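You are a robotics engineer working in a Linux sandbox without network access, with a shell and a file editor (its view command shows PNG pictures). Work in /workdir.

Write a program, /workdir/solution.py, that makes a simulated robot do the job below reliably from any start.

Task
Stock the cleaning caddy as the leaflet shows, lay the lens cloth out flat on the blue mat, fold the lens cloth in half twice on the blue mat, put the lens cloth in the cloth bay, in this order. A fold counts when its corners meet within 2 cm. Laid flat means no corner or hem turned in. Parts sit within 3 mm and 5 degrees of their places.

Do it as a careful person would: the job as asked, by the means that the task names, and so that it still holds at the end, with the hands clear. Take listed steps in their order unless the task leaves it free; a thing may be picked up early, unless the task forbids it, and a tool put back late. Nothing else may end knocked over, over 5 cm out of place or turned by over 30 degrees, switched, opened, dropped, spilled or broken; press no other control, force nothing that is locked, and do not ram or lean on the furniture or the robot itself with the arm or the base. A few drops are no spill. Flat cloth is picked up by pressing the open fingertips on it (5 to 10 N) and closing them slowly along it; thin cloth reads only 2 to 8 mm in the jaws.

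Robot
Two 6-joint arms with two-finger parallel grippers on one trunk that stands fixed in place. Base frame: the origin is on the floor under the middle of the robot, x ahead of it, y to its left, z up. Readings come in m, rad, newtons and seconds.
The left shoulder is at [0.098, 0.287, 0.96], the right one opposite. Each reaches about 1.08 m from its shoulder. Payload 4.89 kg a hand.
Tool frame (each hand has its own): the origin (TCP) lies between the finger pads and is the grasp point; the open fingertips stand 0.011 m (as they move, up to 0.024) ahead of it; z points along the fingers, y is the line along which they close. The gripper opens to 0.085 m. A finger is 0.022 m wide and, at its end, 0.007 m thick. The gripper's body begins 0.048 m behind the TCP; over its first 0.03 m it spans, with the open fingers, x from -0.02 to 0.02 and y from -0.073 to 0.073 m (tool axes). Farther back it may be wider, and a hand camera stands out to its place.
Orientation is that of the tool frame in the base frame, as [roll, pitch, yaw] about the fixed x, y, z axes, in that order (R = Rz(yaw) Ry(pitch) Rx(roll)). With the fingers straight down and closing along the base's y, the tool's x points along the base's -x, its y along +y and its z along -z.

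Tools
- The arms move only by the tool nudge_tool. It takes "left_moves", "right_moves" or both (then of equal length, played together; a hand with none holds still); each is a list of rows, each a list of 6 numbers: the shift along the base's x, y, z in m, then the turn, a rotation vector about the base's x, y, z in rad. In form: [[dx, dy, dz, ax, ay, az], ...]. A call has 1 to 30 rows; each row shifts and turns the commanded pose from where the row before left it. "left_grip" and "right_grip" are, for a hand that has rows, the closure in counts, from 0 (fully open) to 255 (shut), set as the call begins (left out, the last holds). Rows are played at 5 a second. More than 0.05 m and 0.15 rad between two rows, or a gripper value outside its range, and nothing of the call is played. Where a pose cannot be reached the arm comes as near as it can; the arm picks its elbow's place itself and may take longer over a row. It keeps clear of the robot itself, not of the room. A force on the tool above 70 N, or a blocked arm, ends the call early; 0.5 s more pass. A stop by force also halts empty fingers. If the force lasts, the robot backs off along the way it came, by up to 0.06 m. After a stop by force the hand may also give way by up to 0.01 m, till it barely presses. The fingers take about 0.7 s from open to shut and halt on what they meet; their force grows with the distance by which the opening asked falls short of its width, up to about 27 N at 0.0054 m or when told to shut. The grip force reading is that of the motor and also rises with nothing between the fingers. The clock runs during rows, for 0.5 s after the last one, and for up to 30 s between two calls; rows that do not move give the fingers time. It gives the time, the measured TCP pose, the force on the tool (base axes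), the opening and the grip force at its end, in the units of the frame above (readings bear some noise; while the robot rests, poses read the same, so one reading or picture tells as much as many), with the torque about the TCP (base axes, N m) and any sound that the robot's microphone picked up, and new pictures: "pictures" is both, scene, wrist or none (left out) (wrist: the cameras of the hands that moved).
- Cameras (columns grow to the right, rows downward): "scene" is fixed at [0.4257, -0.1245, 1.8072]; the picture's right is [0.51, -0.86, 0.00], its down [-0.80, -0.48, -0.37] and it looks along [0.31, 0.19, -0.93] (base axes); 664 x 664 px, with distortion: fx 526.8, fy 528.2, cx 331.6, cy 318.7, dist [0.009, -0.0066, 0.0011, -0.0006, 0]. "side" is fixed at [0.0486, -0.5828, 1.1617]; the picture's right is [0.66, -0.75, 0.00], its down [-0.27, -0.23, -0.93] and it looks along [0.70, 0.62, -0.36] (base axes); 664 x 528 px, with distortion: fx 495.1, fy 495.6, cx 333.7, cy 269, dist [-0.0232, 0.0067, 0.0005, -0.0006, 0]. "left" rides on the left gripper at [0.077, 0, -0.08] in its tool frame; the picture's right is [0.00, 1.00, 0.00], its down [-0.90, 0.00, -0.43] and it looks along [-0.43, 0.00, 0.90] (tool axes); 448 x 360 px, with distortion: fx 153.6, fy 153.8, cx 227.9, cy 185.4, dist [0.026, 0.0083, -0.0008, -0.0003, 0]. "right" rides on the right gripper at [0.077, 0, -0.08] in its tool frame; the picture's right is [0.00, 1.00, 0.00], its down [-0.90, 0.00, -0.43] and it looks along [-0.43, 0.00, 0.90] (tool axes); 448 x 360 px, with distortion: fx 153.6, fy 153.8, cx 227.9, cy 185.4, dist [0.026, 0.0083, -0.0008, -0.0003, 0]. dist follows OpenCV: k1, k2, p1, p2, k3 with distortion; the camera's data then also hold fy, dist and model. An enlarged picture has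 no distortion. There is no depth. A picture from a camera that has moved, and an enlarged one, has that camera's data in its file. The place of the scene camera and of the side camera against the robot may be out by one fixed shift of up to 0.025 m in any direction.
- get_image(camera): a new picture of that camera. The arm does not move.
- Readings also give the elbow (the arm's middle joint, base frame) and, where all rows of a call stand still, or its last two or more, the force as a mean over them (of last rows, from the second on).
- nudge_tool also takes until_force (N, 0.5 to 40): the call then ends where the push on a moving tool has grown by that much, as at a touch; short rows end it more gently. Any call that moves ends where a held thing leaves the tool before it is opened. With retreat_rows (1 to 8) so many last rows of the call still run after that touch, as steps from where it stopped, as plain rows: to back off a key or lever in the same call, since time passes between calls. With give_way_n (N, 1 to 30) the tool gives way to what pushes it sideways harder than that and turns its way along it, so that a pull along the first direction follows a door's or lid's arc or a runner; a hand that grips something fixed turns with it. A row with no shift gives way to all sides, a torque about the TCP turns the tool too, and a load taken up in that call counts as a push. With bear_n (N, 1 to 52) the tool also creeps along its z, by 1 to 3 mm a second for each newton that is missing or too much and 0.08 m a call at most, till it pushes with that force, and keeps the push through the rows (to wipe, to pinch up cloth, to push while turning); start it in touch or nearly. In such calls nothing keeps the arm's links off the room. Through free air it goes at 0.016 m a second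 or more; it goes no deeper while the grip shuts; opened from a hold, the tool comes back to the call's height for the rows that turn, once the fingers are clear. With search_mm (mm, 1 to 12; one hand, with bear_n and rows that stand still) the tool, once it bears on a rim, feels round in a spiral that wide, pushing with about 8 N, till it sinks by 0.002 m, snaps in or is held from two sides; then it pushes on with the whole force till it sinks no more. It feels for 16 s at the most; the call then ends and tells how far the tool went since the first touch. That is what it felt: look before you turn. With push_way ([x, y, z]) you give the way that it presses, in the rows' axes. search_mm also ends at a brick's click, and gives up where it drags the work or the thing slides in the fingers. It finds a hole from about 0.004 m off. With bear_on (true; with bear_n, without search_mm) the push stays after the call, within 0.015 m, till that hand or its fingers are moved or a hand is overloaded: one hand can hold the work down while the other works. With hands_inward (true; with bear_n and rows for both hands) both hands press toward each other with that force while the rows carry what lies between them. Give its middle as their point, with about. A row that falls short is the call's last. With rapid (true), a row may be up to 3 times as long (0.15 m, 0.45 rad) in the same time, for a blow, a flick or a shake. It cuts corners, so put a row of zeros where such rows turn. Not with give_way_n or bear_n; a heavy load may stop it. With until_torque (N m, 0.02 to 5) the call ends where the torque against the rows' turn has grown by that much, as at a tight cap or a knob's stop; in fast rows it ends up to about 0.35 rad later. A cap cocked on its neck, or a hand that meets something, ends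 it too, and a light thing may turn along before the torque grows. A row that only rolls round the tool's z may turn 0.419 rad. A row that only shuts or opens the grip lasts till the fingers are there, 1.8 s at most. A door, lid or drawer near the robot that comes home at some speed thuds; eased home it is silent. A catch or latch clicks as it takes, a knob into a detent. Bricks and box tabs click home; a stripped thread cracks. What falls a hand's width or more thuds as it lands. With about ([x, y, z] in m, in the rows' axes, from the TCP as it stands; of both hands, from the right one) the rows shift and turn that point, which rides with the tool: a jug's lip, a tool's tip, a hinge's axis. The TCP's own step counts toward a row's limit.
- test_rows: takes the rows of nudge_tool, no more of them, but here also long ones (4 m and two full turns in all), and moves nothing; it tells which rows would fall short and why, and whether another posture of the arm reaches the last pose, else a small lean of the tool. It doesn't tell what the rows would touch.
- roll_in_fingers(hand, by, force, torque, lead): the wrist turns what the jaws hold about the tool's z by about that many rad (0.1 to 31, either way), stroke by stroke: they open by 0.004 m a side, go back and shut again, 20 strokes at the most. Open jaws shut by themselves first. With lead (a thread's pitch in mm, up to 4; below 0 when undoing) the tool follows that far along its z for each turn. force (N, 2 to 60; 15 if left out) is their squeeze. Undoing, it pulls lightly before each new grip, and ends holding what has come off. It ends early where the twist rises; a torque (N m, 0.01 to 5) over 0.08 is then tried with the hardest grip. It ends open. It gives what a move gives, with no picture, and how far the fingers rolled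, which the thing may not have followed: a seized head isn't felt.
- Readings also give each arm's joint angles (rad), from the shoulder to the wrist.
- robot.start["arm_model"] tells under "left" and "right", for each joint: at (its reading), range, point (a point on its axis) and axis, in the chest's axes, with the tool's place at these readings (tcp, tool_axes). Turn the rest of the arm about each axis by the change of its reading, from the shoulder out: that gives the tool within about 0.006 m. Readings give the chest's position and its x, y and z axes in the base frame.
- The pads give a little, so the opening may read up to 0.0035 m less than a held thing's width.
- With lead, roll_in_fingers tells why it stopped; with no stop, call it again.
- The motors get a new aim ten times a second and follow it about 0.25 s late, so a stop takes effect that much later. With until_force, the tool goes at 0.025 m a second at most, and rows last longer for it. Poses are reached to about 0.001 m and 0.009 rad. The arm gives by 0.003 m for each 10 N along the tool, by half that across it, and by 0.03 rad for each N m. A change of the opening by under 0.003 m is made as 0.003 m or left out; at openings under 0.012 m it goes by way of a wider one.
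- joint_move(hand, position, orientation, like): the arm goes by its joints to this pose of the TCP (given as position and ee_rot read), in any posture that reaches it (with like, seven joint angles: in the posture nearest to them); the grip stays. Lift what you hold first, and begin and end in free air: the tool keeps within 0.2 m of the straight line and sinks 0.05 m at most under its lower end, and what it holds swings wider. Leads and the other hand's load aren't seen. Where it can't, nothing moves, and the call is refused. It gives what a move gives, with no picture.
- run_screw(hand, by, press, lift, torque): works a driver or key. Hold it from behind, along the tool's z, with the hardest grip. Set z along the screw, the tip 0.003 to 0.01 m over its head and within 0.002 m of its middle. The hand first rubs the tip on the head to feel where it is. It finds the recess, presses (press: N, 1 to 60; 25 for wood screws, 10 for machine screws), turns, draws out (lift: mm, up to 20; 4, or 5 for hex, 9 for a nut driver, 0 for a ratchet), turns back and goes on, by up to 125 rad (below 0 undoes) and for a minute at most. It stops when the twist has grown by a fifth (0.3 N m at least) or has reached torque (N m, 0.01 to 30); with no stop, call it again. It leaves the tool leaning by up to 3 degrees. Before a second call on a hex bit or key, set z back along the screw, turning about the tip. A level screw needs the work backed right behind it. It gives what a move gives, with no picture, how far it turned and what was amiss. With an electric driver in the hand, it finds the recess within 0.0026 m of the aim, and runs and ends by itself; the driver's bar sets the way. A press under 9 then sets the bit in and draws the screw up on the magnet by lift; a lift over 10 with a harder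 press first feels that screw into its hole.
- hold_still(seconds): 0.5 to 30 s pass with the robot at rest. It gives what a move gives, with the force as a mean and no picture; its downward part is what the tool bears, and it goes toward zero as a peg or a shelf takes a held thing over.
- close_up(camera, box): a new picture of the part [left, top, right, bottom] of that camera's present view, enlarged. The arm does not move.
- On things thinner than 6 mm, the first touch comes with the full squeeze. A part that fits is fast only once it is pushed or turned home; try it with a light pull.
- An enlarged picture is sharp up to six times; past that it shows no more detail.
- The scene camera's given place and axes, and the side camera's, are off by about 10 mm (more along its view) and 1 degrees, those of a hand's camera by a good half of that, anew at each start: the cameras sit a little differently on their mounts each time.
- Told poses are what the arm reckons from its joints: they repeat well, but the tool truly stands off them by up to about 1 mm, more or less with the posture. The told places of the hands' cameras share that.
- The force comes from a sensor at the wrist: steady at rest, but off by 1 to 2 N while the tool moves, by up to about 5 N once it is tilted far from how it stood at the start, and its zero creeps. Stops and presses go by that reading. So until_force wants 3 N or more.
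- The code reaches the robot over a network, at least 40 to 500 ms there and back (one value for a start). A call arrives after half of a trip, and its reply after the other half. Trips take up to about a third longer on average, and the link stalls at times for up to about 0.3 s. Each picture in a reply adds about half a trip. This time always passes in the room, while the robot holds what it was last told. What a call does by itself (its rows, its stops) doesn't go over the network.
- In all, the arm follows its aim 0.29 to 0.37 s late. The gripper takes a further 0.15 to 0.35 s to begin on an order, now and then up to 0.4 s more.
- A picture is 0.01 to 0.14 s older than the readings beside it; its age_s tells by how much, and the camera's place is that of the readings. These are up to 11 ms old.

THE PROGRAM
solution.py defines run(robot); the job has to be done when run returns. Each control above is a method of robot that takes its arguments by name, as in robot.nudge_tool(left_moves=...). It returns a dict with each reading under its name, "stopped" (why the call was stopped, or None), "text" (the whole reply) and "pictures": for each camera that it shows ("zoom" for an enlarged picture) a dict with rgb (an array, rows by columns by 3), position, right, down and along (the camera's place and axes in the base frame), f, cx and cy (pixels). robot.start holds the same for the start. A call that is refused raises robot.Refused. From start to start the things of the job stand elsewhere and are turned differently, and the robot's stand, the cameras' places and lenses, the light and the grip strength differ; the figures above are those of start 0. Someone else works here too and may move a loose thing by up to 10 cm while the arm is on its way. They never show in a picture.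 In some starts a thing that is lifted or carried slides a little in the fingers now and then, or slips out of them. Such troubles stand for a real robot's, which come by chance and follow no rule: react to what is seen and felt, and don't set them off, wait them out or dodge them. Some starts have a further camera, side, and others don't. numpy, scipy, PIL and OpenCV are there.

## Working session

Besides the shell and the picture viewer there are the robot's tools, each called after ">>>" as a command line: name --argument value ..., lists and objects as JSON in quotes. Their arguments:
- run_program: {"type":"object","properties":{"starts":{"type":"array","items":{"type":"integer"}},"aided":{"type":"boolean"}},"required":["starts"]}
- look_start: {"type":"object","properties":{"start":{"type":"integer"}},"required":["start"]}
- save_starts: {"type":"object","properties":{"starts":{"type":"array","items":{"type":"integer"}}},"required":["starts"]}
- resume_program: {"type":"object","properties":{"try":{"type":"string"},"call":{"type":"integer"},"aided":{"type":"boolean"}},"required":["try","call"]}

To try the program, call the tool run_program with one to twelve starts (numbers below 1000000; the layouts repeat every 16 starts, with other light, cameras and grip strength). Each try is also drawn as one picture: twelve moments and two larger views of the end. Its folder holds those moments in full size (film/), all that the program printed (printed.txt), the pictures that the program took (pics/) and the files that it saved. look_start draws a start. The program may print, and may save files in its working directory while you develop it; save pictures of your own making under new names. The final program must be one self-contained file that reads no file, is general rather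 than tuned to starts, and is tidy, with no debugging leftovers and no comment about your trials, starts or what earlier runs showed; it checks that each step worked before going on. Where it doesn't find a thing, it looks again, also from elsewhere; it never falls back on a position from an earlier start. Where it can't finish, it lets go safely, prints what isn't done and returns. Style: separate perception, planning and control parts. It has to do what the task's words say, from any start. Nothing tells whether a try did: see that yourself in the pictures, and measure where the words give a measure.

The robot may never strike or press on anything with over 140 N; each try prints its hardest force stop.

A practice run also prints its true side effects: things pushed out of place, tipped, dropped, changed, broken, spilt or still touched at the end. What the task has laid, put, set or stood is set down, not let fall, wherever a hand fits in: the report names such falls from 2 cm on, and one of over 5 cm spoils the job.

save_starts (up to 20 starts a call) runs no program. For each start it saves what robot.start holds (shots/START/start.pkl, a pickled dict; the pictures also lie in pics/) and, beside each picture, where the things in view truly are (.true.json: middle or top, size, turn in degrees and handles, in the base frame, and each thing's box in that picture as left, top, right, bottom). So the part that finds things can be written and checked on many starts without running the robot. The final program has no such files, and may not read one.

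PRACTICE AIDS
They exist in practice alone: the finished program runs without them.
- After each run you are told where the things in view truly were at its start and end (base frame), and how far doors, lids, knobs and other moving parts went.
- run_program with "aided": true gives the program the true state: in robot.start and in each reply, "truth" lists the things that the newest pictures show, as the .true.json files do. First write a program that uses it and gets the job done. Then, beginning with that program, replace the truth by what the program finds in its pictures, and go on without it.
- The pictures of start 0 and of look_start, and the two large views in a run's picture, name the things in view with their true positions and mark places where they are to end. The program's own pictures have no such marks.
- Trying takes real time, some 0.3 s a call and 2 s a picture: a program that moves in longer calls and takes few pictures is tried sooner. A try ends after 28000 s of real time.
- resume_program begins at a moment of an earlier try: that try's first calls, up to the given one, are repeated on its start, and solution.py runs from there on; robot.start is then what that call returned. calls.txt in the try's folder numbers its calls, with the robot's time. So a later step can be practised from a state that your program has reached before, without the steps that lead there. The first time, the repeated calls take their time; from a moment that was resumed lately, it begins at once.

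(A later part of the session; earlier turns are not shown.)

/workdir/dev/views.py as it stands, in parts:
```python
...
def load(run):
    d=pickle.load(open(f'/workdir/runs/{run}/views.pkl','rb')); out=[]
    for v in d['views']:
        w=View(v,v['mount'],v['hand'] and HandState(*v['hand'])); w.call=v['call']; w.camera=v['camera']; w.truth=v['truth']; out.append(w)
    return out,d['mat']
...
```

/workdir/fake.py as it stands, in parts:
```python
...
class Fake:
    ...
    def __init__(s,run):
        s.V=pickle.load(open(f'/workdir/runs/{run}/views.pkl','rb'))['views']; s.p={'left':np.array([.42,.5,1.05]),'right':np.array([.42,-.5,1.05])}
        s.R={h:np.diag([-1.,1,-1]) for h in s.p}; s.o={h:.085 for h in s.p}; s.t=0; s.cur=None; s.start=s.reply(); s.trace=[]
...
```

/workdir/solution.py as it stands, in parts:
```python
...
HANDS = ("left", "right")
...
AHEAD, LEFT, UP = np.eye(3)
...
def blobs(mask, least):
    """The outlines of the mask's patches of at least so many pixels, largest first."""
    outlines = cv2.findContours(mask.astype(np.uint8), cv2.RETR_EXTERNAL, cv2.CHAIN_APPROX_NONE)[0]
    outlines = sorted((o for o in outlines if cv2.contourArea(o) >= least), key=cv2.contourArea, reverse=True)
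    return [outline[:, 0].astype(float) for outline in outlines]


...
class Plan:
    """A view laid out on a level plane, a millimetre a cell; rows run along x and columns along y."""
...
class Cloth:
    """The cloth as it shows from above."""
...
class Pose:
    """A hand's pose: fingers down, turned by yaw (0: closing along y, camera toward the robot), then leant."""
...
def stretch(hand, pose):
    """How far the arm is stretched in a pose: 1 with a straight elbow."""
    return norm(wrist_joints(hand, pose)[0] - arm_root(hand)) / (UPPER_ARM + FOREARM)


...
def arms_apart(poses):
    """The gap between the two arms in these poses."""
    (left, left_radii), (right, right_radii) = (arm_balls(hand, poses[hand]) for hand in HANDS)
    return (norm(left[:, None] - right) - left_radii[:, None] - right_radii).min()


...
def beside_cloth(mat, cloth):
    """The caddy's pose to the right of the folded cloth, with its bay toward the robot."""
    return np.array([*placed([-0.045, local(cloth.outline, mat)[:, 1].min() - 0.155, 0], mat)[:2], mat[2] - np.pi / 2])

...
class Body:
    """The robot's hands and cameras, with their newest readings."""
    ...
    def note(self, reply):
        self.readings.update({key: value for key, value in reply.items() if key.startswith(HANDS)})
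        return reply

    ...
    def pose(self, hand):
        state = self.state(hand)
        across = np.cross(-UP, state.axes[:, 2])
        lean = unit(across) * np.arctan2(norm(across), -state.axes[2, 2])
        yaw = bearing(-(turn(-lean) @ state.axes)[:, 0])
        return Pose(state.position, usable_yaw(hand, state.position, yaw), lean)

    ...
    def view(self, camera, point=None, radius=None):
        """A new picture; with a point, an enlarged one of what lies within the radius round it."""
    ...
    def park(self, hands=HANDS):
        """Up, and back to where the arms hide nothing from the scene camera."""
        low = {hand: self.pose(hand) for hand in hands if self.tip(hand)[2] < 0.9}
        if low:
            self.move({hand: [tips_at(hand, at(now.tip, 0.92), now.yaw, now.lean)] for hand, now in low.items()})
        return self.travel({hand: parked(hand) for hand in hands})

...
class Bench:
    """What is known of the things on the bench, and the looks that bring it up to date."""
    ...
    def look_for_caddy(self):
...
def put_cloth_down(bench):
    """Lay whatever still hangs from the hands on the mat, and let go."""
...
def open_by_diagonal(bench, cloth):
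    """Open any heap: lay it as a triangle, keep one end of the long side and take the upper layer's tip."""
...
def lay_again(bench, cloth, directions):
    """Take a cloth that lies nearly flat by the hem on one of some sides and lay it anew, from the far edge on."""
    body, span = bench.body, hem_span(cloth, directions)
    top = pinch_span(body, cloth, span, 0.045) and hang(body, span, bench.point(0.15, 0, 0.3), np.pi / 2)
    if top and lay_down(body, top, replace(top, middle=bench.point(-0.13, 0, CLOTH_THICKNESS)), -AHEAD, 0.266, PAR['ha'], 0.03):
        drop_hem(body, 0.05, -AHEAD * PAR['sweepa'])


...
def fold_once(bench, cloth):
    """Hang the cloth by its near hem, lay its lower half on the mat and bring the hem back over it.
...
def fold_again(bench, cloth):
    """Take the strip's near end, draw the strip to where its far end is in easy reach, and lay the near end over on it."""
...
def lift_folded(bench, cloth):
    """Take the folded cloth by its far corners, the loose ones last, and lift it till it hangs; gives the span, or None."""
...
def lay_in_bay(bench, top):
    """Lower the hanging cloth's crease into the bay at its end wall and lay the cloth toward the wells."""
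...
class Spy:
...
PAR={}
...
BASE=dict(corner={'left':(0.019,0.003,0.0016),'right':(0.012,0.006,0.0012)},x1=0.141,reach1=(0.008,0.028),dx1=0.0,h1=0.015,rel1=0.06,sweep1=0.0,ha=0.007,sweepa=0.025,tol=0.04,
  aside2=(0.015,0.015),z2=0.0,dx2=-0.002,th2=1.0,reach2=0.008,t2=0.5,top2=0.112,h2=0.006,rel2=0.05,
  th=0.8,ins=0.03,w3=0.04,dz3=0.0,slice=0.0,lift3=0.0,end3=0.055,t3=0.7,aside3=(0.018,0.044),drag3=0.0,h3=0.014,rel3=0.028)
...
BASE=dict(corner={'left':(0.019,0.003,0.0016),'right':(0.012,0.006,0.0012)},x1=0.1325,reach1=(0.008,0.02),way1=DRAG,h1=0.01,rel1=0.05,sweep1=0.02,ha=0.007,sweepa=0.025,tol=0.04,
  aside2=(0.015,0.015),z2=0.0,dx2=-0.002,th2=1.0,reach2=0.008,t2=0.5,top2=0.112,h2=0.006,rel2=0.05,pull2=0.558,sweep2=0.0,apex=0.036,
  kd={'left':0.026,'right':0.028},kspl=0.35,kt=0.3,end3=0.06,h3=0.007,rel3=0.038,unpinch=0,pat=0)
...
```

```bash
cd /workdir && mkdir -p /tmp/dry_start1 && cat > /tmp/dry3.py <<'E'
import sys,os; sys.path.insert(0,'/workdir'); os.chdir('/tmp/dry_start1')
from fake import *
exec(open('/workdir/solution.py').read())
R=sys.argv[1]; f=Fake(R); S=[v for v in f.V if v['camera']=='scene']; PAR.update(BASE); f.cur=S[-1]
b=Body(Spy(f)); bench=Bench(b); bench.mat=pickle.load(open(f'/workdir/runs/{R}/views.pkl','rb'))['mat']; b.mounts['scene'][:]=S[-1]['mount']
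bench.edge=-0.2203; b.view('scene'); bench.look_for_caddy(); print(bench.mat,bench.caddy.pose)
def synth(pts):
    pts=np.array(pts,float); P=Plan.__new__(Plan); P.origin=np.array([0.4,-0.6,0.745]); P.rgb=np.zeros((900,1400,3))
    c=((pts-P.origin[:2])*1000).astype(np.int32); m=cv2.fillPoly(np.zeros((900,1400),np.uint8),[c[:,::-1].copy()],1)
    return Cloth(P,blobs(m>0,100)[0][:,::-1])
def rect(x0,x1,y0,y1): return synth([(x0,y0),(x1,y0),(x1,y1),(x0,y1)])
Q=[]; CUR=[None]
def look_at_cloth(bench,layers=1):
    CUR[0]=Q.pop(0) if Q else CUR[0]; return CUR[0]
def find_cloth(v,z): return CUR[0]
Cloth.unmoved=lambda *a:True
def show(tag):
    print(tag,f.t); 
    for p,R_ in f.trace:
        P={h:Pose(p[h],0) for h in p}
        print('  ',np.round(p['left'],3),np.round(p['right'],3),np.round(R_['left'][:,2],2),np.round(R_['right'][:,2],2))
    f.trace.clear(); f.t=0
_n=f.nudge_tool; W=[9,0]
def nt(**k):
    r=_n(**k); b.note(r); P={h:b.pose(h) for h in HANDS}; W[0]=min(W[0],arms_apart(P)); W[1]=max(W[1],*[stretch(h,P[h]) for h in P]); return r
f.nudge_tool=nt
def rep(tag,v=0):
    if v: show(tag)
    print(tag,'t %.0f apart %.3f stretch %.3f'%(f.t,*W)); W[:]=9,0; f.trace.clear(); f.t=0
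mx,my=bench.mat[:2]; V=sys.argv[2:] 
flat=rect(mx-.15,mx+.15,my-.15,my+.15); CUR[0]=flat; b.park(); fold_once(bench,flat); put_cloth_down(bench); b.park(); rep('F1','F1' in V)
strip=rect(mx-.232,mx+.068,-.075,.075); Q[:]=[rect(.546,.846,-.075,.075)]; fold_again(bench,strip); b.park(); rep('F2','F2' in V)
pk=rect(.696,.846,-.075,.075); CUR[0]=pk; bench.caddy=replace(bench.caddy,pose=beside_cloth(bench.mat,pk)); top=lift_folded(bench,pk); rep('lift','K' in V); lay_in_bay(bench,top); b.park(); rep('bay','K' in V)
PAR.update(unpinch=4,pat=1); top=lift_folded(bench,pk);  lay_in_bay(bench,top); b.park(); rep('bay2')
bench.caddy=replace(bench.caddy,pose=np.array([mx-.04,my-.38,-np.pi/2]))
heap=synth([(.82,.13),(1.02,.26),(1.0,.29),(.8,.38)]); y0=my+.3
Q[:]=[synth([(mx-.07,y0),(mx-.12,y0-.15),(mx-.07,y0-.33),(mx,y0-.15)]),synth([(mx-.07,y0),(mx-.12,y0-.2),(mx-.07,y0-.4),(mx,y0-.2)]),synth([(mx-.16,my+.23),(mx-.16,my-.17),(mx+.04,my+.03)])]
open_by_diagonal(bench,heap); put_cloth_down(bench); b.park(); rep('diag','D' in V)
for d in ((-AHEAD,),(LEFT,),(-LEFT,)):
    CUR[0]=flat; lay_again(bench,flat,d); b.park(); rep('again','A' in V)
E
ls runs | grep ^041 | tr '\n' ' '; for r in 041_start1 041_start2 041_start12; do python3 /tmp/dry3.py $r 2>&1 | tail -14; done
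```

```text
041_start1 041_start12 041_start14 041_start17 041_start18 041_start2 041_start30 041_start33 041_start34 041_start46 041_start49 041_start62 [ 0.8187 -0.1253 -0.0013  0.7426] [ 0.7586 -0.4981  0.0428]
F1 t 58 apart 0.019 stretch 0.974
F2 t 27 apart 0.006 stretch 0.978
lift t 28 apart 0.026 stretch 0.919
bay t 15 apart 0.025 stretch 0.959
bay2 t 50 apart 0.025 stretch 0.959
diag t 107 apart 0.095 stretch 0.975
again t 30 apart 0.163 stretch 0.972
again t 33 apart 0.009 stretch 0.976
again t 32 apart 0.033 stretch 0.975
[ 0.8687 -0.0745 -0.0023  0.7419] [ 0.824  -0.4606  0.1374]
F1 t 58 apart 0.011 stretch 0.975
F2 t 27 apart 0.006 stretch 0.978
lift t 28 apart 0.026 stretch 0.919
bay t 15 apart 0.026 stretch 0.978
bay2 t 50 apart 0.026 stretch 0.978
diag t 108 apart 0.101 stretch 0.977
again t 30 apart 0.164 stretch 0.972
again t 33 apart 0.005 stretch 0.973
again t 32 apart 0.028 stretch 0.975
[0.8176 0.0251 0.0021 0.7411] [ 0.8276 -0.3295  0.336 ]
F1 t 48 apart 0.018 stretch 0.974
F2 t 27 apart 0.006 stretch 0.979
lift t 28 apart 0.026 stretch 0.919
bay t 15 apart 0.025 stretch 0.958
bay2 t 50 apart 0.025 stretch 0.958
diag t 106 apart 0.114 stretch 0.975
again t 29 apart 0.163 stretch 0.974
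again t 32 apart 0.020 stretch 0.974
again t 36 apart 0.006 stretch 0.975
```

>>> run_program --starts '[32,35,37,38,43,41,44,36,39,42,65,45]' --aided true

```text
start 32: the program ran to its end; ended at 431 s after 235 calls; force stops 0; side effects: cc cleaner on the floor; cc rinse on the floor; cc blower on the floor; cc swabs on the floor; cc cloth is still touched; cc rinse was dropped, not set down; picture: runs/048_start32/film.png
truly, at the start (base frame, m): cleaning caddy middle [0.836, -0.302, 0.756], turned -15.0 degrees; lens cleaner bottle middle [0.793, 0.25, 0.786], turned 87.0 degrees; rinse bottle middle [0.762, 0.351, 0.786], turned 49.0 degrees; air blower middle [0.714, 0.223, 0.801], turned 127.0 degrees; swab tube middle [0.655, 0.355, 0.782], turned 132.0 degrees; lens brush middle [0.679, 0.546, 0.787], turned -170.0 degrees; loupe middle [0.78, 0.508, 0.767], turned 140.0 degrees; lens tissue pack middle [0.764, 0.445, 0.776], turned -10.0 degrees; lens cloth middle [0.885, 0.273, 0.747], its own corners [[0.877, 0.367, 0.756], [0.86, 0.147, 0.743], [0.894, 0.31, 0.744], [0.891, 0.218, 0.756]], 35% lying open; blue mat top [0.818, -0.025, 0.742], turned -90.0 degrees; cloth bay top [0.819, -0.366, 0.745], turned -15.0 degrees
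truly, at the end (base frame, m): cleaning caddy middle [0.778, -0.406, 0.755], turned -90.0 degrees; lens cleaner bottle middle [0.481, 0.3, 0.046], turned 81.0 degrees; rinse bottle middle [0.481, 0.469, 0.018], turned -1.0 degrees; air blower middle [0.56, 0.765, 0.024], turned 159.0 degrees; swab tube middle [0.402, 0.494, 0.015], turned 45.0 degrees; lens brush middle [0.679, 0.546, 0.787], turned -170.0 degrees; loupe middle [0.78, 0.508, 0.767], turned 140.0 degrees; lens tissue pack middle [0.764, 0.445, 0.776], turned -10.0 degrees; lens cloth middle [0.725, -0.012, 0.753], its own corners [[0.882, -0.084, 0.743], [0.872, -0.087, 0.743], [0.59, -0.08, 0.79], [0.591, -0.064, 0.789]], 50% lying open; blue mat top [0.818, -0.025, 0.742], turned -90.0 degrees; cloth bay top [0.712, -0.406, 0.744], turned -90.0 degrees

start 35: the program ran to its end; ended at 432 s after 216 calls; force stops 0; side effects: cc cleaner on the floor; cc rinse on the floor; cc blower on the floor; cc swabs on the floor; cc brush on the floor; cc loupe on the floor; picture: runs/048_start35/film.png
truly, at the start (base frame, m): cleaning caddy middle [0.934, -0.315, 0.757], turned 166.0 degrees; lens cleaner bottle middle [0.828, 0.141, 0.786], turned -151.0 degrees; rinse bottle middle [0.694, 0.27, 0.786], turned 1.0 degrees; air blower middle [0.764, 0.269, 0.801], turned -110.0 degrees; swab tube middle [0.788, 0.378, 0.782], turned 87.0 degrees; lens brush middle [0.679, 0.149, 0.787], turned 100.0 degrees; loupe middle [0.702, 0.395, 0.767], turned -155.0 degrees; lens tissue pack middle [0.75, 0.144, 0.776], turned 6.0 degrees; lens cloth middle [0.969, 0.25, 0.747], its own corners [[0.96, 0.342, 0.756], [0.947, 0.125, 0.742], [0.979, 0.288, 0.744], [0.977, 0.195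, 0.757]], 35% lying open; blue mat top [0.868, -0.125, 0.742], turned -90.0 degrees; cloth bay top [0.95, -0.251, 0.747], turned 166.0 degrees
truly, at the end (base frame, m): cleaning caddy middle [0.824, -0.264, 0.757], turned -89.0 degrees; lens cleaner bottle middle [0.503, 0.068, 0.018], turned -169.0 degrees; rinse bottle middle [0.45, 0.638, 0.018], turned 103.0 degrees; air blower middle [0.557, 0.076, 0.024], turned -161.0 degrees; swab tube middle [0.478, 0.381, 0.015], turned 0.0 degrees; lens brush middle [-1.496, -0.146, 0.012], turned -146.0 degrees; loupe middle [0.479, 0.445, 0.027], turned -148.0 degrees; lens tissue pack middle [0.246, 0.473, 0.011], turned -131.0 degrees; lens cloth middle [0.768, -0.264, 0.763], its own corners [[0.836, -0.309, 0.749], [0.816, -0.311, 0.766], [0.829, -0.319, 0.747], [0.832, -0.309, 0.747]], 20% lying open; blue mat top [0.868, -0.125, 0.742], turned -90.0 degrees; cloth bay top [0.758, -0.265, 0.746], turned -89.0 degrees; leaflet middle [1.226, -0.242, 0.873], turned -92.0 degrees

start 37: the program ran to its end; ended at 350 s after 213 calls; force stops 0; side effects: cc cleaner on the floor; cc rinse on the floor; cc blower on the floor; cc swabs on the floor; cc brush on the floor; cc tissue on the floor; picture: runs/048_start37/film.png
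truly, at the start (base frame, m): cleaning caddy middle [0.792, -0.235, 0.757], turned 150.0 degrees; lens cleaner bottle middle [0.787, 0.214, 0.786], turned 135.0 degrees; rinse bottle middle [0.674, 0.153, 0.786], turned -128.0 degrees; air blower middle [0.704, 0.36, 0.801], turned 109.0 degrees; swab tube middle [0.721, 0.241, 0.782], turned -17.0 degrees; lens brush middle [0.623, 0.247, 0.787], turned -171.0 degrees; loupe middle [0.835, 0.475, 0.767], turned 164.0 degrees; lens tissue pack middle [0.782, 0.373, 0.776], turned 177.0 degrees; lens cloth middle [0.906, 0.259, 0.747], its own corners [[0.894, 0.351, 0.756], [0.889, 0.133, 0.741], [0.914, 0.297, 0.744], [0.916, 0.204, 0.757]], 35% lying open; blue mat top [0.818, -0.075, 0.742], turned -90.0 degrees; cloth bay top [0.825, -0.177, 0.747], turned 150.0 degrees
truly, at the end (base frame, m): cleaning caddy middle [0.774, -0.246, 0.757], turned -90.0 degrees; lens cleaner bottle middle [0.213, 0.177, 0.018], turned -101.0 degrees; rinse bottle middle [0.499, 0.137, 0.018], turned 176.0 degrees; air blower middle [0.449, 0.119, 0.029], turned -51.0 degrees; swab tube middle [0.667, 0.463, 0.015], turned 122.0 degrees; lens brush middle [0.472, 0.614, 0.012], turned -178.0 degrees; loupe middle [0.835, 0.475, 0.767], turned 164.0 degrees; lens tissue pack middle [-0.004, 0.667, 0.036], turned 162.0 degrees; lens cloth middle [0.723, -0.245, 0.758], its own corners [[0.793, -0.29, 0.747], [0.768, -0.308, 0.747], [0.775, -0.315, 0.747], [0.787, -0.298, 0.749]], 24% lying open; blue mat top [0.818, -0.075, 0.742], turned -90.0 degrees; cloth bay top [0.708, -0.246, 0.746], turned -90.0 degrees

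start 38: the program ran to its end; ended at 396 s after 209 calls; force stops 0; side effects: cc cleaner on the floor; cc rinse on the floor; cc blower on the floor; cc swabs on the floor; cc brush on the floor; cc loupe on the floor; picture: runs/048_start38/film.png
truly, at the start (base frame, m): cleaning caddy middle [0.843, -0.274, 0.756], turned -172.0 degrees; lens cleaner bottle middle [0.772, 0.504, 0.786], turned 102.0 degrees; rinse bottle middle [0.64, 0.395, 0.786], turned 120.0 degrees; air blower middle [0.745, 0.399, 0.801], turned -9.0 degrees; swab tube middle [0.64, 0.33, 0.782], turned -84.0 degrees; lens brush middle [0.651, 0.464, 0.787], turned 94.0 degrees; loupe middle [0.705, 0.258, 0.767], turned -180.0 degrees; lens tissue pack middle [0.627, 0.246, 0.776], turned 33.0 degrees; lens cloth middle [0.907, 0.359, 0.747], its own corners [[0.894, 0.451, 0.756], [0.889, 0.233, 0.741], [0.914, 0.397, 0.744], [0.916, 0.304, 0.757]], 35% lying open; blue mat top [0.818, 0.025, 0.742], turned -90.0 degrees; cloth bay top [0.834, -0.209, 0.746], turned -172.0 degrees
truly, at the end (base frame, m): cleaning caddy middle [0.774, -0.246, 0.756], turned -91.0 degrees; lens cleaner bottle middle [0.389, 0.456, 0.018], turned 149.0 degrees; rinse bottle middle [0.6, 0.387, 0.018], turned 59.0 degrees; air blower middle [0.081, 0.268, 0.024], turned -134.0 degrees; swab tube middle [0.211, 0.542, 0.015], turned 133.0 degrees; lens brush middle [0.412, 0.53, 0.012], turned 49.0 degrees; loupe middle [0.616, 0.257, 0.021], turned -52.0 degrees; lens tissue pack middle [0.479, 0.295, 0.036], turned 32.0 degrees; lens cloth middle [0.718, -0.234, 0.756], its own corners [[0.8, -0.29, 0.751], [0.707, -0.22, 0.746], [0.787, -0.291, 0.751], [0.797, -0.296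, 0.745]], 26% lying open; blue mat top [0.818, 0.025, 0.742], turned -90.0 degrees; cloth bay top [0.708, -0.245, 0.745], turned -91.0 degrees

start 43: the program ran to its end; ended at 418 s after 212 calls; force stops 0; side effects: cc cleaner on the floor; cc rinse on the floor; cc swabs on the floor; cc brush on the floor; cc tissue on the floor; picture: runs/048_start43/film.png
truly, at the start (base frame, m): cleaning caddy middle [0.821, -0.416, 0.756], turned -20.0 degrees; lens cleaner bottle middle [0.805, 0.165, 0.786], turned 84.0 degrees; rinse bottle middle [0.823, 0.291, 0.786], turned -26.0 degrees; air blower middle [0.854, 0.445, 0.801], turned -102.0 degrees; swab tube middle [0.762, 0.232, 0.782], turned 131.0 degrees; lens brush middle [0.698, 0.152, 0.787], turned -72.0 degrees; loupe middle [0.755, 0.44, 0.767], turned -32.0 degrees; lens tissue pack middle [0.749, 0.308, 0.776], turned -3.0 degrees; lens cloth middle [0.956, 0.259, 0.747], its own corners [[0.944, 0.351, 0.756], [0.939, 0.133, 0.741], [0.964, 0.297, 0.744], [0.966, 0.204, 0.757]], 35% lying open; blue mat top [0.868, -0.075, 0.742], turned -90.0 degrees; cloth bay top [0.798, -0.478, 0.745], turned -20.0 degrees
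truly, at the end (base frame, m): cleaning caddy middle [0.824, -0.24, 0.757], turned -91.0 degrees; lens cleaner bottle middle [0.348, -0.03, 0.018], turned -28.0 degrees; rinse bottle middle [0.421, 0.201, 0.018], turned -29.0 degrees; air blower middle [0.854, 0.445, 0.801], turned -102.0 degrees; swab tube middle [0.53, 0.267, 0.015], turned 74.0 degrees; lens brush middle [0.432, 0.129, 0.012], turned 129.0 degrees; loupe middle [0.755, 0.44, 0.767], turned -32.0 degrees; lens tissue pack middle [0.482, 0.357, 0.036], turned -28.0 degrees; lens cloth middle [0.764, -0.229, 0.758], its own corners [[0.84, -0.277, 0.747], [0.727, -0.186, 0.747], [0.84, -0.294, 0.75], [0.839, -0.279, 0.747]], 24% lying open; blue mat top [0.868, -0.075, 0.742], turned -90.0 degrees; cloth bay top [0.758, -0.239, 0.746], turned -91.0 degrees

start 41: the program ran to its end; ended at 433 s after 221 calls; force stops 0; side effects: cc cleaner on the floor; cc rinse on the floor; cc blower on the floor; cc swabs on the floor; cc brush on the floor; cc loupe on the floor; picture: runs/048_start41/film.png
truly, at the start (base frame, m): cleaning caddy middle [0.832, -0.338, 0.756], turned 79.0 degrees; lens cleaner bottle middle [0.714, 0.154, 0.786], turned -172.0 degrees; rinse bottle middle [0.656, 0.18, 0.786], turned 99.0 degrees; air blower middle [0.704, 0.375, 0.801], turned 114.0 degrees; swab tube middle [0.796, 0.314, 0.782], turned -21.0 degrees; lens brush middle [0.729, 0.278, 0.787], turned -1.0 degrees; loupe middle [0.65, 0.258, 0.767], turned -124.0 degrees; lens tissue pack middle [0.787, 0.182, 0.776], turned -29.0 degrees; lens cloth middle [0.958, 0.311, 0.747], its own corners [[0.923, 0.397, 0.756], [0.971, 0.184, 0.743], [0.956, 0.35, 0.744], [0.98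, 0.26, 0.757]], 35% lying open; blue mat top [0.818, -0.075, 0.742], turned -90.0 degrees; cloth bay top [0.897, -0.35, 0.745], turned 79.0 degrees
truly, at the end (base frame, m): cleaning caddy middle [0.78, -0.455, 0.755], turned -90.0 degrees; lens cleaner bottle middle [0.263, 0.018, 0.018], turned 130.0 degrees; rinse bottle middle [0.771, 0.336, 0.018], turned 21.0 degrees; air blower middle [0.447, 0.536, 0.024], turned -155.0 degrees; swab tube middle [0.571, -0.287, 0.015], turned -85.0 degrees; lens brush middle [0.229, 0.348, 0.012], turned 15.0 degrees; loupe middle [0.484, 0.308, 0.027], turned -124.0 degrees; lens tissue pack middle [0.481, 0.233, 0.036], turned -18.0 degrees; lens cloth middle [0.728, -0.051, 0.751], its own corners [[0.66, 0.152, 0.753], [0.84, -0.043, 0.745], [0.661, -0.247, 0.761], [0.855, -0.042, 0.743]], 43% lying open; blue mat top [0.818, -0.075, 0.742], turned -90.0 degrees; cloth bay top [0.714, -0.455, 0.744], turned -90.0 degrees

start 44: the program ran to its end; ended at 313 s after 211 calls; force stops 1, the hardest at 70 N; side effects: cc cleaner on the floor; cc rinse on the floor; cc blower on the floor; cc swabs on the floor; cc brush on the floor; cc tissue on the floor; picture: runs/048_start44/film.png
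truly, at the start (base frame, m): cleaning caddy middle [0.827, -0.33, 0.756], turned 19.0 degrees; lens cleaner bottle middle [0.735, 0.273, 0.786], turned 102.0 degrees; rinse bottle middle [0.644, 0.27, 0.786], turned -166.0 degrees; air blower middle [0.669, 0.445, 0.801], turned 72.0 degrees; swab tube middle [0.622, 0.335, 0.782], turned 141.0 degrees; lens brush middle [0.695, 0.374, 0.787], turned -179.0 degrees; loupe middle [0.676, 0.564, 0.767], turned 49.0 degrees; lens tissue pack middle [0.753, 0.347, 0.776], turned 173.0 degrees; lens cloth middle [0.907, 0.359, 0.747], its own corners [[0.894, 0.451, 0.756], [0.889, 0.233, 0.741], [0.914, 0.397, 0.744], [0.916, 0.304, 0.757]], 35% lying open; blue mat top [0.818, 0.025, 0.742], turned -90.0 degrees; cloth bay top [0.849, -0.392, 0.745], turned 19.0 degrees
truly, at the end (base frame, m): cleaning caddy middle [0.773, -0.268, 0.755], turned -89.0 degrees; lens cleaner bottle middle [0.483, 0.324, 0.046], turned 81.0 degrees; rinse bottle middle [0.583, 0.474, 0.018], turned 147.0 degrees; air blower middle [0.168, 0.377, 0.061], turned 107.0 degrees; swab tube middle [0.202, 0.391, 0.015], turned -160.0 degrees; lens brush middle [0.901, 0.475, 0.012], turned -73.0 degrees; loupe middle [0.676, 0.564, 0.767], turned 49.0 degrees; lens tissue pack middle [0.481, 0.396, 0.036], turned 159.0 degrees; lens cloth middle [0.72, -0.262, 0.757], its own corners [[0.802, -0.327, 0.75], [0.69, -0.256, 0.745], [0.786, -0.32, 0.752], [0.794, -0.32, 0.745]], 25% lying open; blue mat top [0.818, 0.025, 0.742], turned -90.0 degrees; cloth bay top [0.707, -0.27, 0.744], turned -89.0 degrees

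start 36: the program ran to its end; ended at 431 s after 223 calls; force stops 0; side effects: cc cleaner on the floor; cc rinse on the floor; cc brush on the floor; cc tissue on the floor; picture: runs/048_start36/film.png
truly, at the start (base frame, m): cleaning caddy middle [0.833, -0.379, 0.756], turned -70.0 degrees; lens cleaner bottle middle [0.802, 0.173, 0.786], turned 117.0 degrees; rinse bottle middle [0.692, 0.273, 0.786], turned 37.0 degrees; air blower middle [0.818, 0.427, 0.801], turned -68.0 degrees; swab tube middle [0.656, 0.445, 0.782], turned -152.0 degrees; lens brush middle [0.659, 0.169, 0.787], turned 160.0 degrees; loupe middle [0.727, 0.434, 0.767], turned 180.0 degrees; lens tissue pack middle [0.77, 0.244, 0.776], turned 6.0 degrees; lens cloth middle [0.906, 0.259, 0.747], its own corners [[0.894, 0.351, 0.756], [0.889, 0.133, 0.741], [0.914, 0.297, 0.744], [0.916, 0.204, 0.757]], 35% lying open; blue mat top [0.818, -0.075, 0.742], turned -90.0 degrees; cloth bay top [0.771, -0.402, 0.745], turned -70.0 degrees
truly, at the end (base frame, m): cleaning caddy middle [0.778, -0.453, 0.755], turned -90.0 degrees; lens cleaner bottle middle [0.271, 0.091, 0.018], turned 113.0 degrees; rinse bottle middle [0.459, 0.376, 0.018], turned 23.0 degrees; air blower middle [0.818, 0.427, 0.801], turned -68.0 degrees; swab tube middle [0.656, 0.445, 0.782], turned -152.0 degrees; lens brush middle [0.771, 0.583, 0.012], turned -88.0 degrees; loupe middle [0.727, 0.434, 0.767], turned 180.0 degrees; lens tissue pack middle [0.479, 0.294, 0.036], turned 16.0 degrees; lens cloth middle [0.737, 0.072, 0.755], its own corners [[0.759, 0.281, 0.766], [0.784, 0.02, 0.743], [0.685, -0.111, 0.743], [0.764, 0.041, 0.745]], 35% lying open; blue mat top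 [0.818, -0.075, 0.742], turned -90.0 degrees; cloth bay top [0.712, -0.453, 0.744], turned -90.0 degrees

start 39: the program ran to its end; ended at 431 s after 219 calls; force stops 0; side effects: cc cleaner on the floor; cc rinse on the floor; cc blower on the floor; cc swabs on the floor; cc brush on the floor; cc tissue on the floor; picture: runs/048_start39/film.png
truly, at the start (base frame, m): cleaning caddy middle [0.915, -0.357, 0.757], turned 169.0 degrees; lens cleaner bottle middle [0.714, 0.214, 0.786], turned 21.0 degrees; rinse bottle middle [0.835, 0.273, 0.786], turned -78.0 degrees; air blower middle [0.77, 0.35, 0.801], turned 89.0 degrees; swab tube middle [0.784, 0.2, 0.782], turned -33.0 degrees; lens brush middle [0.663, 0.001, 0.787], turned 158.0 degrees; loupe middle [0.761, 0.423, 0.767], turned 106.0 degrees; lens tissue pack middle [0.781, 0.121, 0.776], turned 124.0 degrees; lens cloth middle [0.956, 0.209, 0.747], its own corners [[0.944, 0.301, 0.756], [0.939, 0.083, 0.741], [0.964, 0.247, 0.744], [0.966, 0.154, 0.757]], 35% lying open; blue mat top [0.868, -0.125, 0.742], turned -90.0 degrees; cloth bay top [0.928, -0.292, 0.746], turned 169.0 degrees
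truly, at the end (base frame, m): cleaning caddy middle [0.829, -0.506, 0.755], turned -90.0 degrees; lens cleaner bottle middle [0.479, 0.264, 0.046], turned 19.0 degrees; rinse bottle middle [0.479, 0.323, 0.046], turned -92.0 degrees; air blower middle [-0.326, -1.847, 0.024], turned 71.0 degrees; swab tube middle [0.583, 0.078, 0.015], turned -149.0 degrees; lens brush middle [0.441, -0.259, 0.012], turned 69.0 degrees; loupe middle [0.761, 0.423, 0.767], turned 106.0 degrees; lens tissue pack middle [0.632, -0.03, 0.036], turned 132.0 degrees; lens cloth middle [0.794, -0.01, 0.758], its own corners [[0.795, 0.192, 0.752], [0.776, -0.031, 0.749], [0.846, -0.199, 0.752], [0.785, -0.026, 0.753]], 32% lying open; blue mat top [0.868, -0.125, 0.742], turned -90.0 degrees; cloth bay top [0.763, -0.506, 0.744], turned -90.0 degrees; leaflet middle [1.19, -0.051, 0.873], turned -94.0 degrees

start 42: the program ran to its end; ended at 430 s after 221 calls; force stops 0; side effects: cc cleaner on the floor; cc rinse on the floor; cc swabs on the floor; cc brush on the floor; cc loupe on the floor; cc tissue on the floor; picture: runs/048_start42/film.png
truly, at the start (base frame, m): cleaning caddy middle [0.829, -0.33, 0.756], turned -132.0 degrees; lens cleaner bottle middle [0.659, 0.292, 0.786], turned 146.0 degrees; rinse bottle middle [0.747, 0.395, 0.786], turned -138.0 degrees; air blower middle [0.805, 0.504, 0.801], turned 58.0 degrees; swab tube middle [0.629, 0.368, 0.782], turned -30.0 degrees; lens brush middle [0.763, 0.211, 0.787], turned 160.0 degrees; loupe middle [0.741, 0.322, 0.767], turned 39.0 degrees; lens tissue pack middle [0.661, 0.442, 0.776], turned -64.0 degrees; lens cloth middle [0.887, 0.283, 0.747], its own corners [[0.872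, 0.374, 0.756], [0.872, 0.155, 0.747], [0.894, 0.321, 0.744], [0.897, 0.229, 0.756]], 35% lying open; blue mat top [0.818, -0.025, 0.742], turned -90.0 degrees; cloth bay top [0.78, -0.285, 0.746], turned -132.0 degrees
truly, at the end (base frame, m): cleaning caddy middle [0.78, -0.405, 0.755], turned -90.0 degrees; lens cleaner bottle middle [0.204, 0.349, 0.018], turned 11.0 degrees; rinse bottle middle [0.494, 0.503, 0.018], turned 167.0 degrees; air blower middle [0.805, 0.504, 0.801], turned 58.0 degrees; swab tube middle [0.515, 0.703, 0.015], turned -7.0 degrees; lens brush middle [0.48, 0.262, 0.047], turned 172.0 degrees; loupe middle [0.57, 0.392, 0.027], turned 24.0 degrees; lens tissue pack middle [0.014, 0.673, 0.011], turned -110.0 degrees; lens cloth middle [0.735, -0.126, 1.016], its own corners [[0.7, -0.181, 0.956], [0.739, -0.047, 0.831], [0.737, -0.148, 0.947], [0.747, -0.171, 1.183]], 17% lying open; blue mat top [0.818, -0.025, 0.742], turned -90.0 degrees

start 65: the program ran to its end; ended at 434 s after 217 calls; force stops 0; side effects: cc cleaner on the floor; cc rinse on the floor; cc swabs on the floor; cc brush on the floor; cc loupe on the floor; cc tissue on the floor; picture: runs/048_start65/film.png
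truly, at the start (base frame, m): cleaning caddy middle [0.748, -0.5, 0.755], turned 2.0 degrees; lens cleaner bottle middle [0.803, 0.127, 0.786], turned 124.0 degrees; rinse bottle middle [0.762, 0.287, 0.786], turned 41.0 degrees; air blower middle [0.738, 0.407, 0.801], turned -100.0 degrees; swab tube middle [0.842, 0.36, 0.782], turned -139.0 degrees; lens brush middle [0.694, 0.305, 0.787], turned 165.0 degrees; loupe middle [0.661, 0.241, 0.767], turned -180.0 degrees; lens tissue pack middle [0.66, 0.157, 0.776], turned -102.0 degrees; lens cloth middle [0.906, 0.21, 0.747], its own corners [[0.894, 0.302, 0.756], [0.889, 0.084, 0.741], [0.914, 0.248, 0.744], [0.916, 0.155, 0.757]], 35% lying open; blue mat top [0.818, -0.125, 0.742], turned -90.0 degrees; cloth bay top [0.75, -0.566, 0.744], turned 2.0 degrees
truly, at the end (base frame, m): cleaning caddy middle [0.777, -0.506, 0.755], turned -90.0 degrees; lens cleaner bottle middle [0.643, 0.118, 0.018], turned 67.0 degrees; rinse bottle middle [0.605, 0.272, 0.018], turned 16.0 degrees; air blower middle [0.738, 0.407, 0.801], turned -100.0 degrees; swab tube middle [0.467, 0.677, 0.015], turned -178.0 degrees; lens brush middle [0.56, 0.371, 0.012], turned -78.0 degrees; loupe middle [0.468, 0.19, 0.027], turned -161.0 degrees; lens tissue pack middle [0.295, 0.28, 0.011], turned -108.0 degrees; lens cloth middle [0.82, -0.136, 0.746], its own corners [[0.682, -0.303, 0.743], [0.949, -0.263, 0.745], [0.965, 0.004, 0.752], [0.696, -0.016, 0.754]], 87% lying open; blue mat top [0.818, -0.125, 0.742], turned -90.0 degrees; cloth bay top [0.711, -0.506, 0.744], turned -90.0 degrees

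start 45: the program ran to its end; ended at 362 s after 173 calls; force stops 0; side effects: cc cleaner on the floor; cc rinse on the floor; cc swabs on the floor; cc brush on the floor; cc tissue on the floor; picture: runs/048_start45/film.png
truly, at the start (base frame, m): cleaning caddy middle [0.843, -0.288, 0.757], turned -151.0 degrees; lens cleaner bottle middle [0.678, 0.263, 0.786], turned -14.0 degrees; rinse bottle middle [0.657, 0.201, 0.786], turned 150.0 degrees; air blower middle [0.857, 0.455, 0.801], turned 11.0 degrees; swab tube middle [0.782, 0.26, 0.782], turned -53.0 degrees; lens brush middle [0.817, 0.16, 0.787], turned -98.0 degrees; loupe middle [0.723, 0.409, 0.767], turned -57.0 degrees; lens tissue pack middle [0.736, 0.174, 0.776], turned 180.0 degrees; lens cloth middle [0.887, 0.239, 0.747], its own corners [[0.874, 0.336, 0.756], [0.871, 0.108, 0.743], [0.895, 0.278, 0.744], [0.896, 0.183, 0.757]], 34% lying open; blue mat top [0.818, -0.075, 0.742], turned -90.0 degrees; cloth bay top [0.811, -0.23, 0.746], turned -151.0 degrees
truly, at the end (base frame, m): cleaning caddy middle [0.781, -0.456, 0.755], turned -90.0 degrees; lens cleaner bottle middle [0.419, 0.297, 0.018], turned 117.0 degrees; rinse bottle middle [0.555, 0.518, 0.018], turned 164.0 degrees; air blower middle [0.857, 0.455, 0.801], turned 11.0 degrees; swab tube middle [0.863, 0.443, 0.015], turned -71.0 degrees; lens brush middle [0.478, 0.122, 0.012], turned 178.0 degrees; loupe middle [0.723, 0.409, 0.767], turned -57.0 degrees; lens tissue pack middle [0.481, 0.227, 0.036], turned 179.0 degrees; lens cloth middle [0.736, 0.024, 0.746], its own corners [[0.576, -0.034, 0.739], [0.582, -0.025, 0.746], [0.88, -0.035, 0.743], [0.869, -0.053, 0.748]], 47%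 lying open; blue mat top [0.818, -0.075, 0.742], turned -90.0 degrees; cloth bay top [0.715, -0.456, 0.744], turned -90.0 degrees
```

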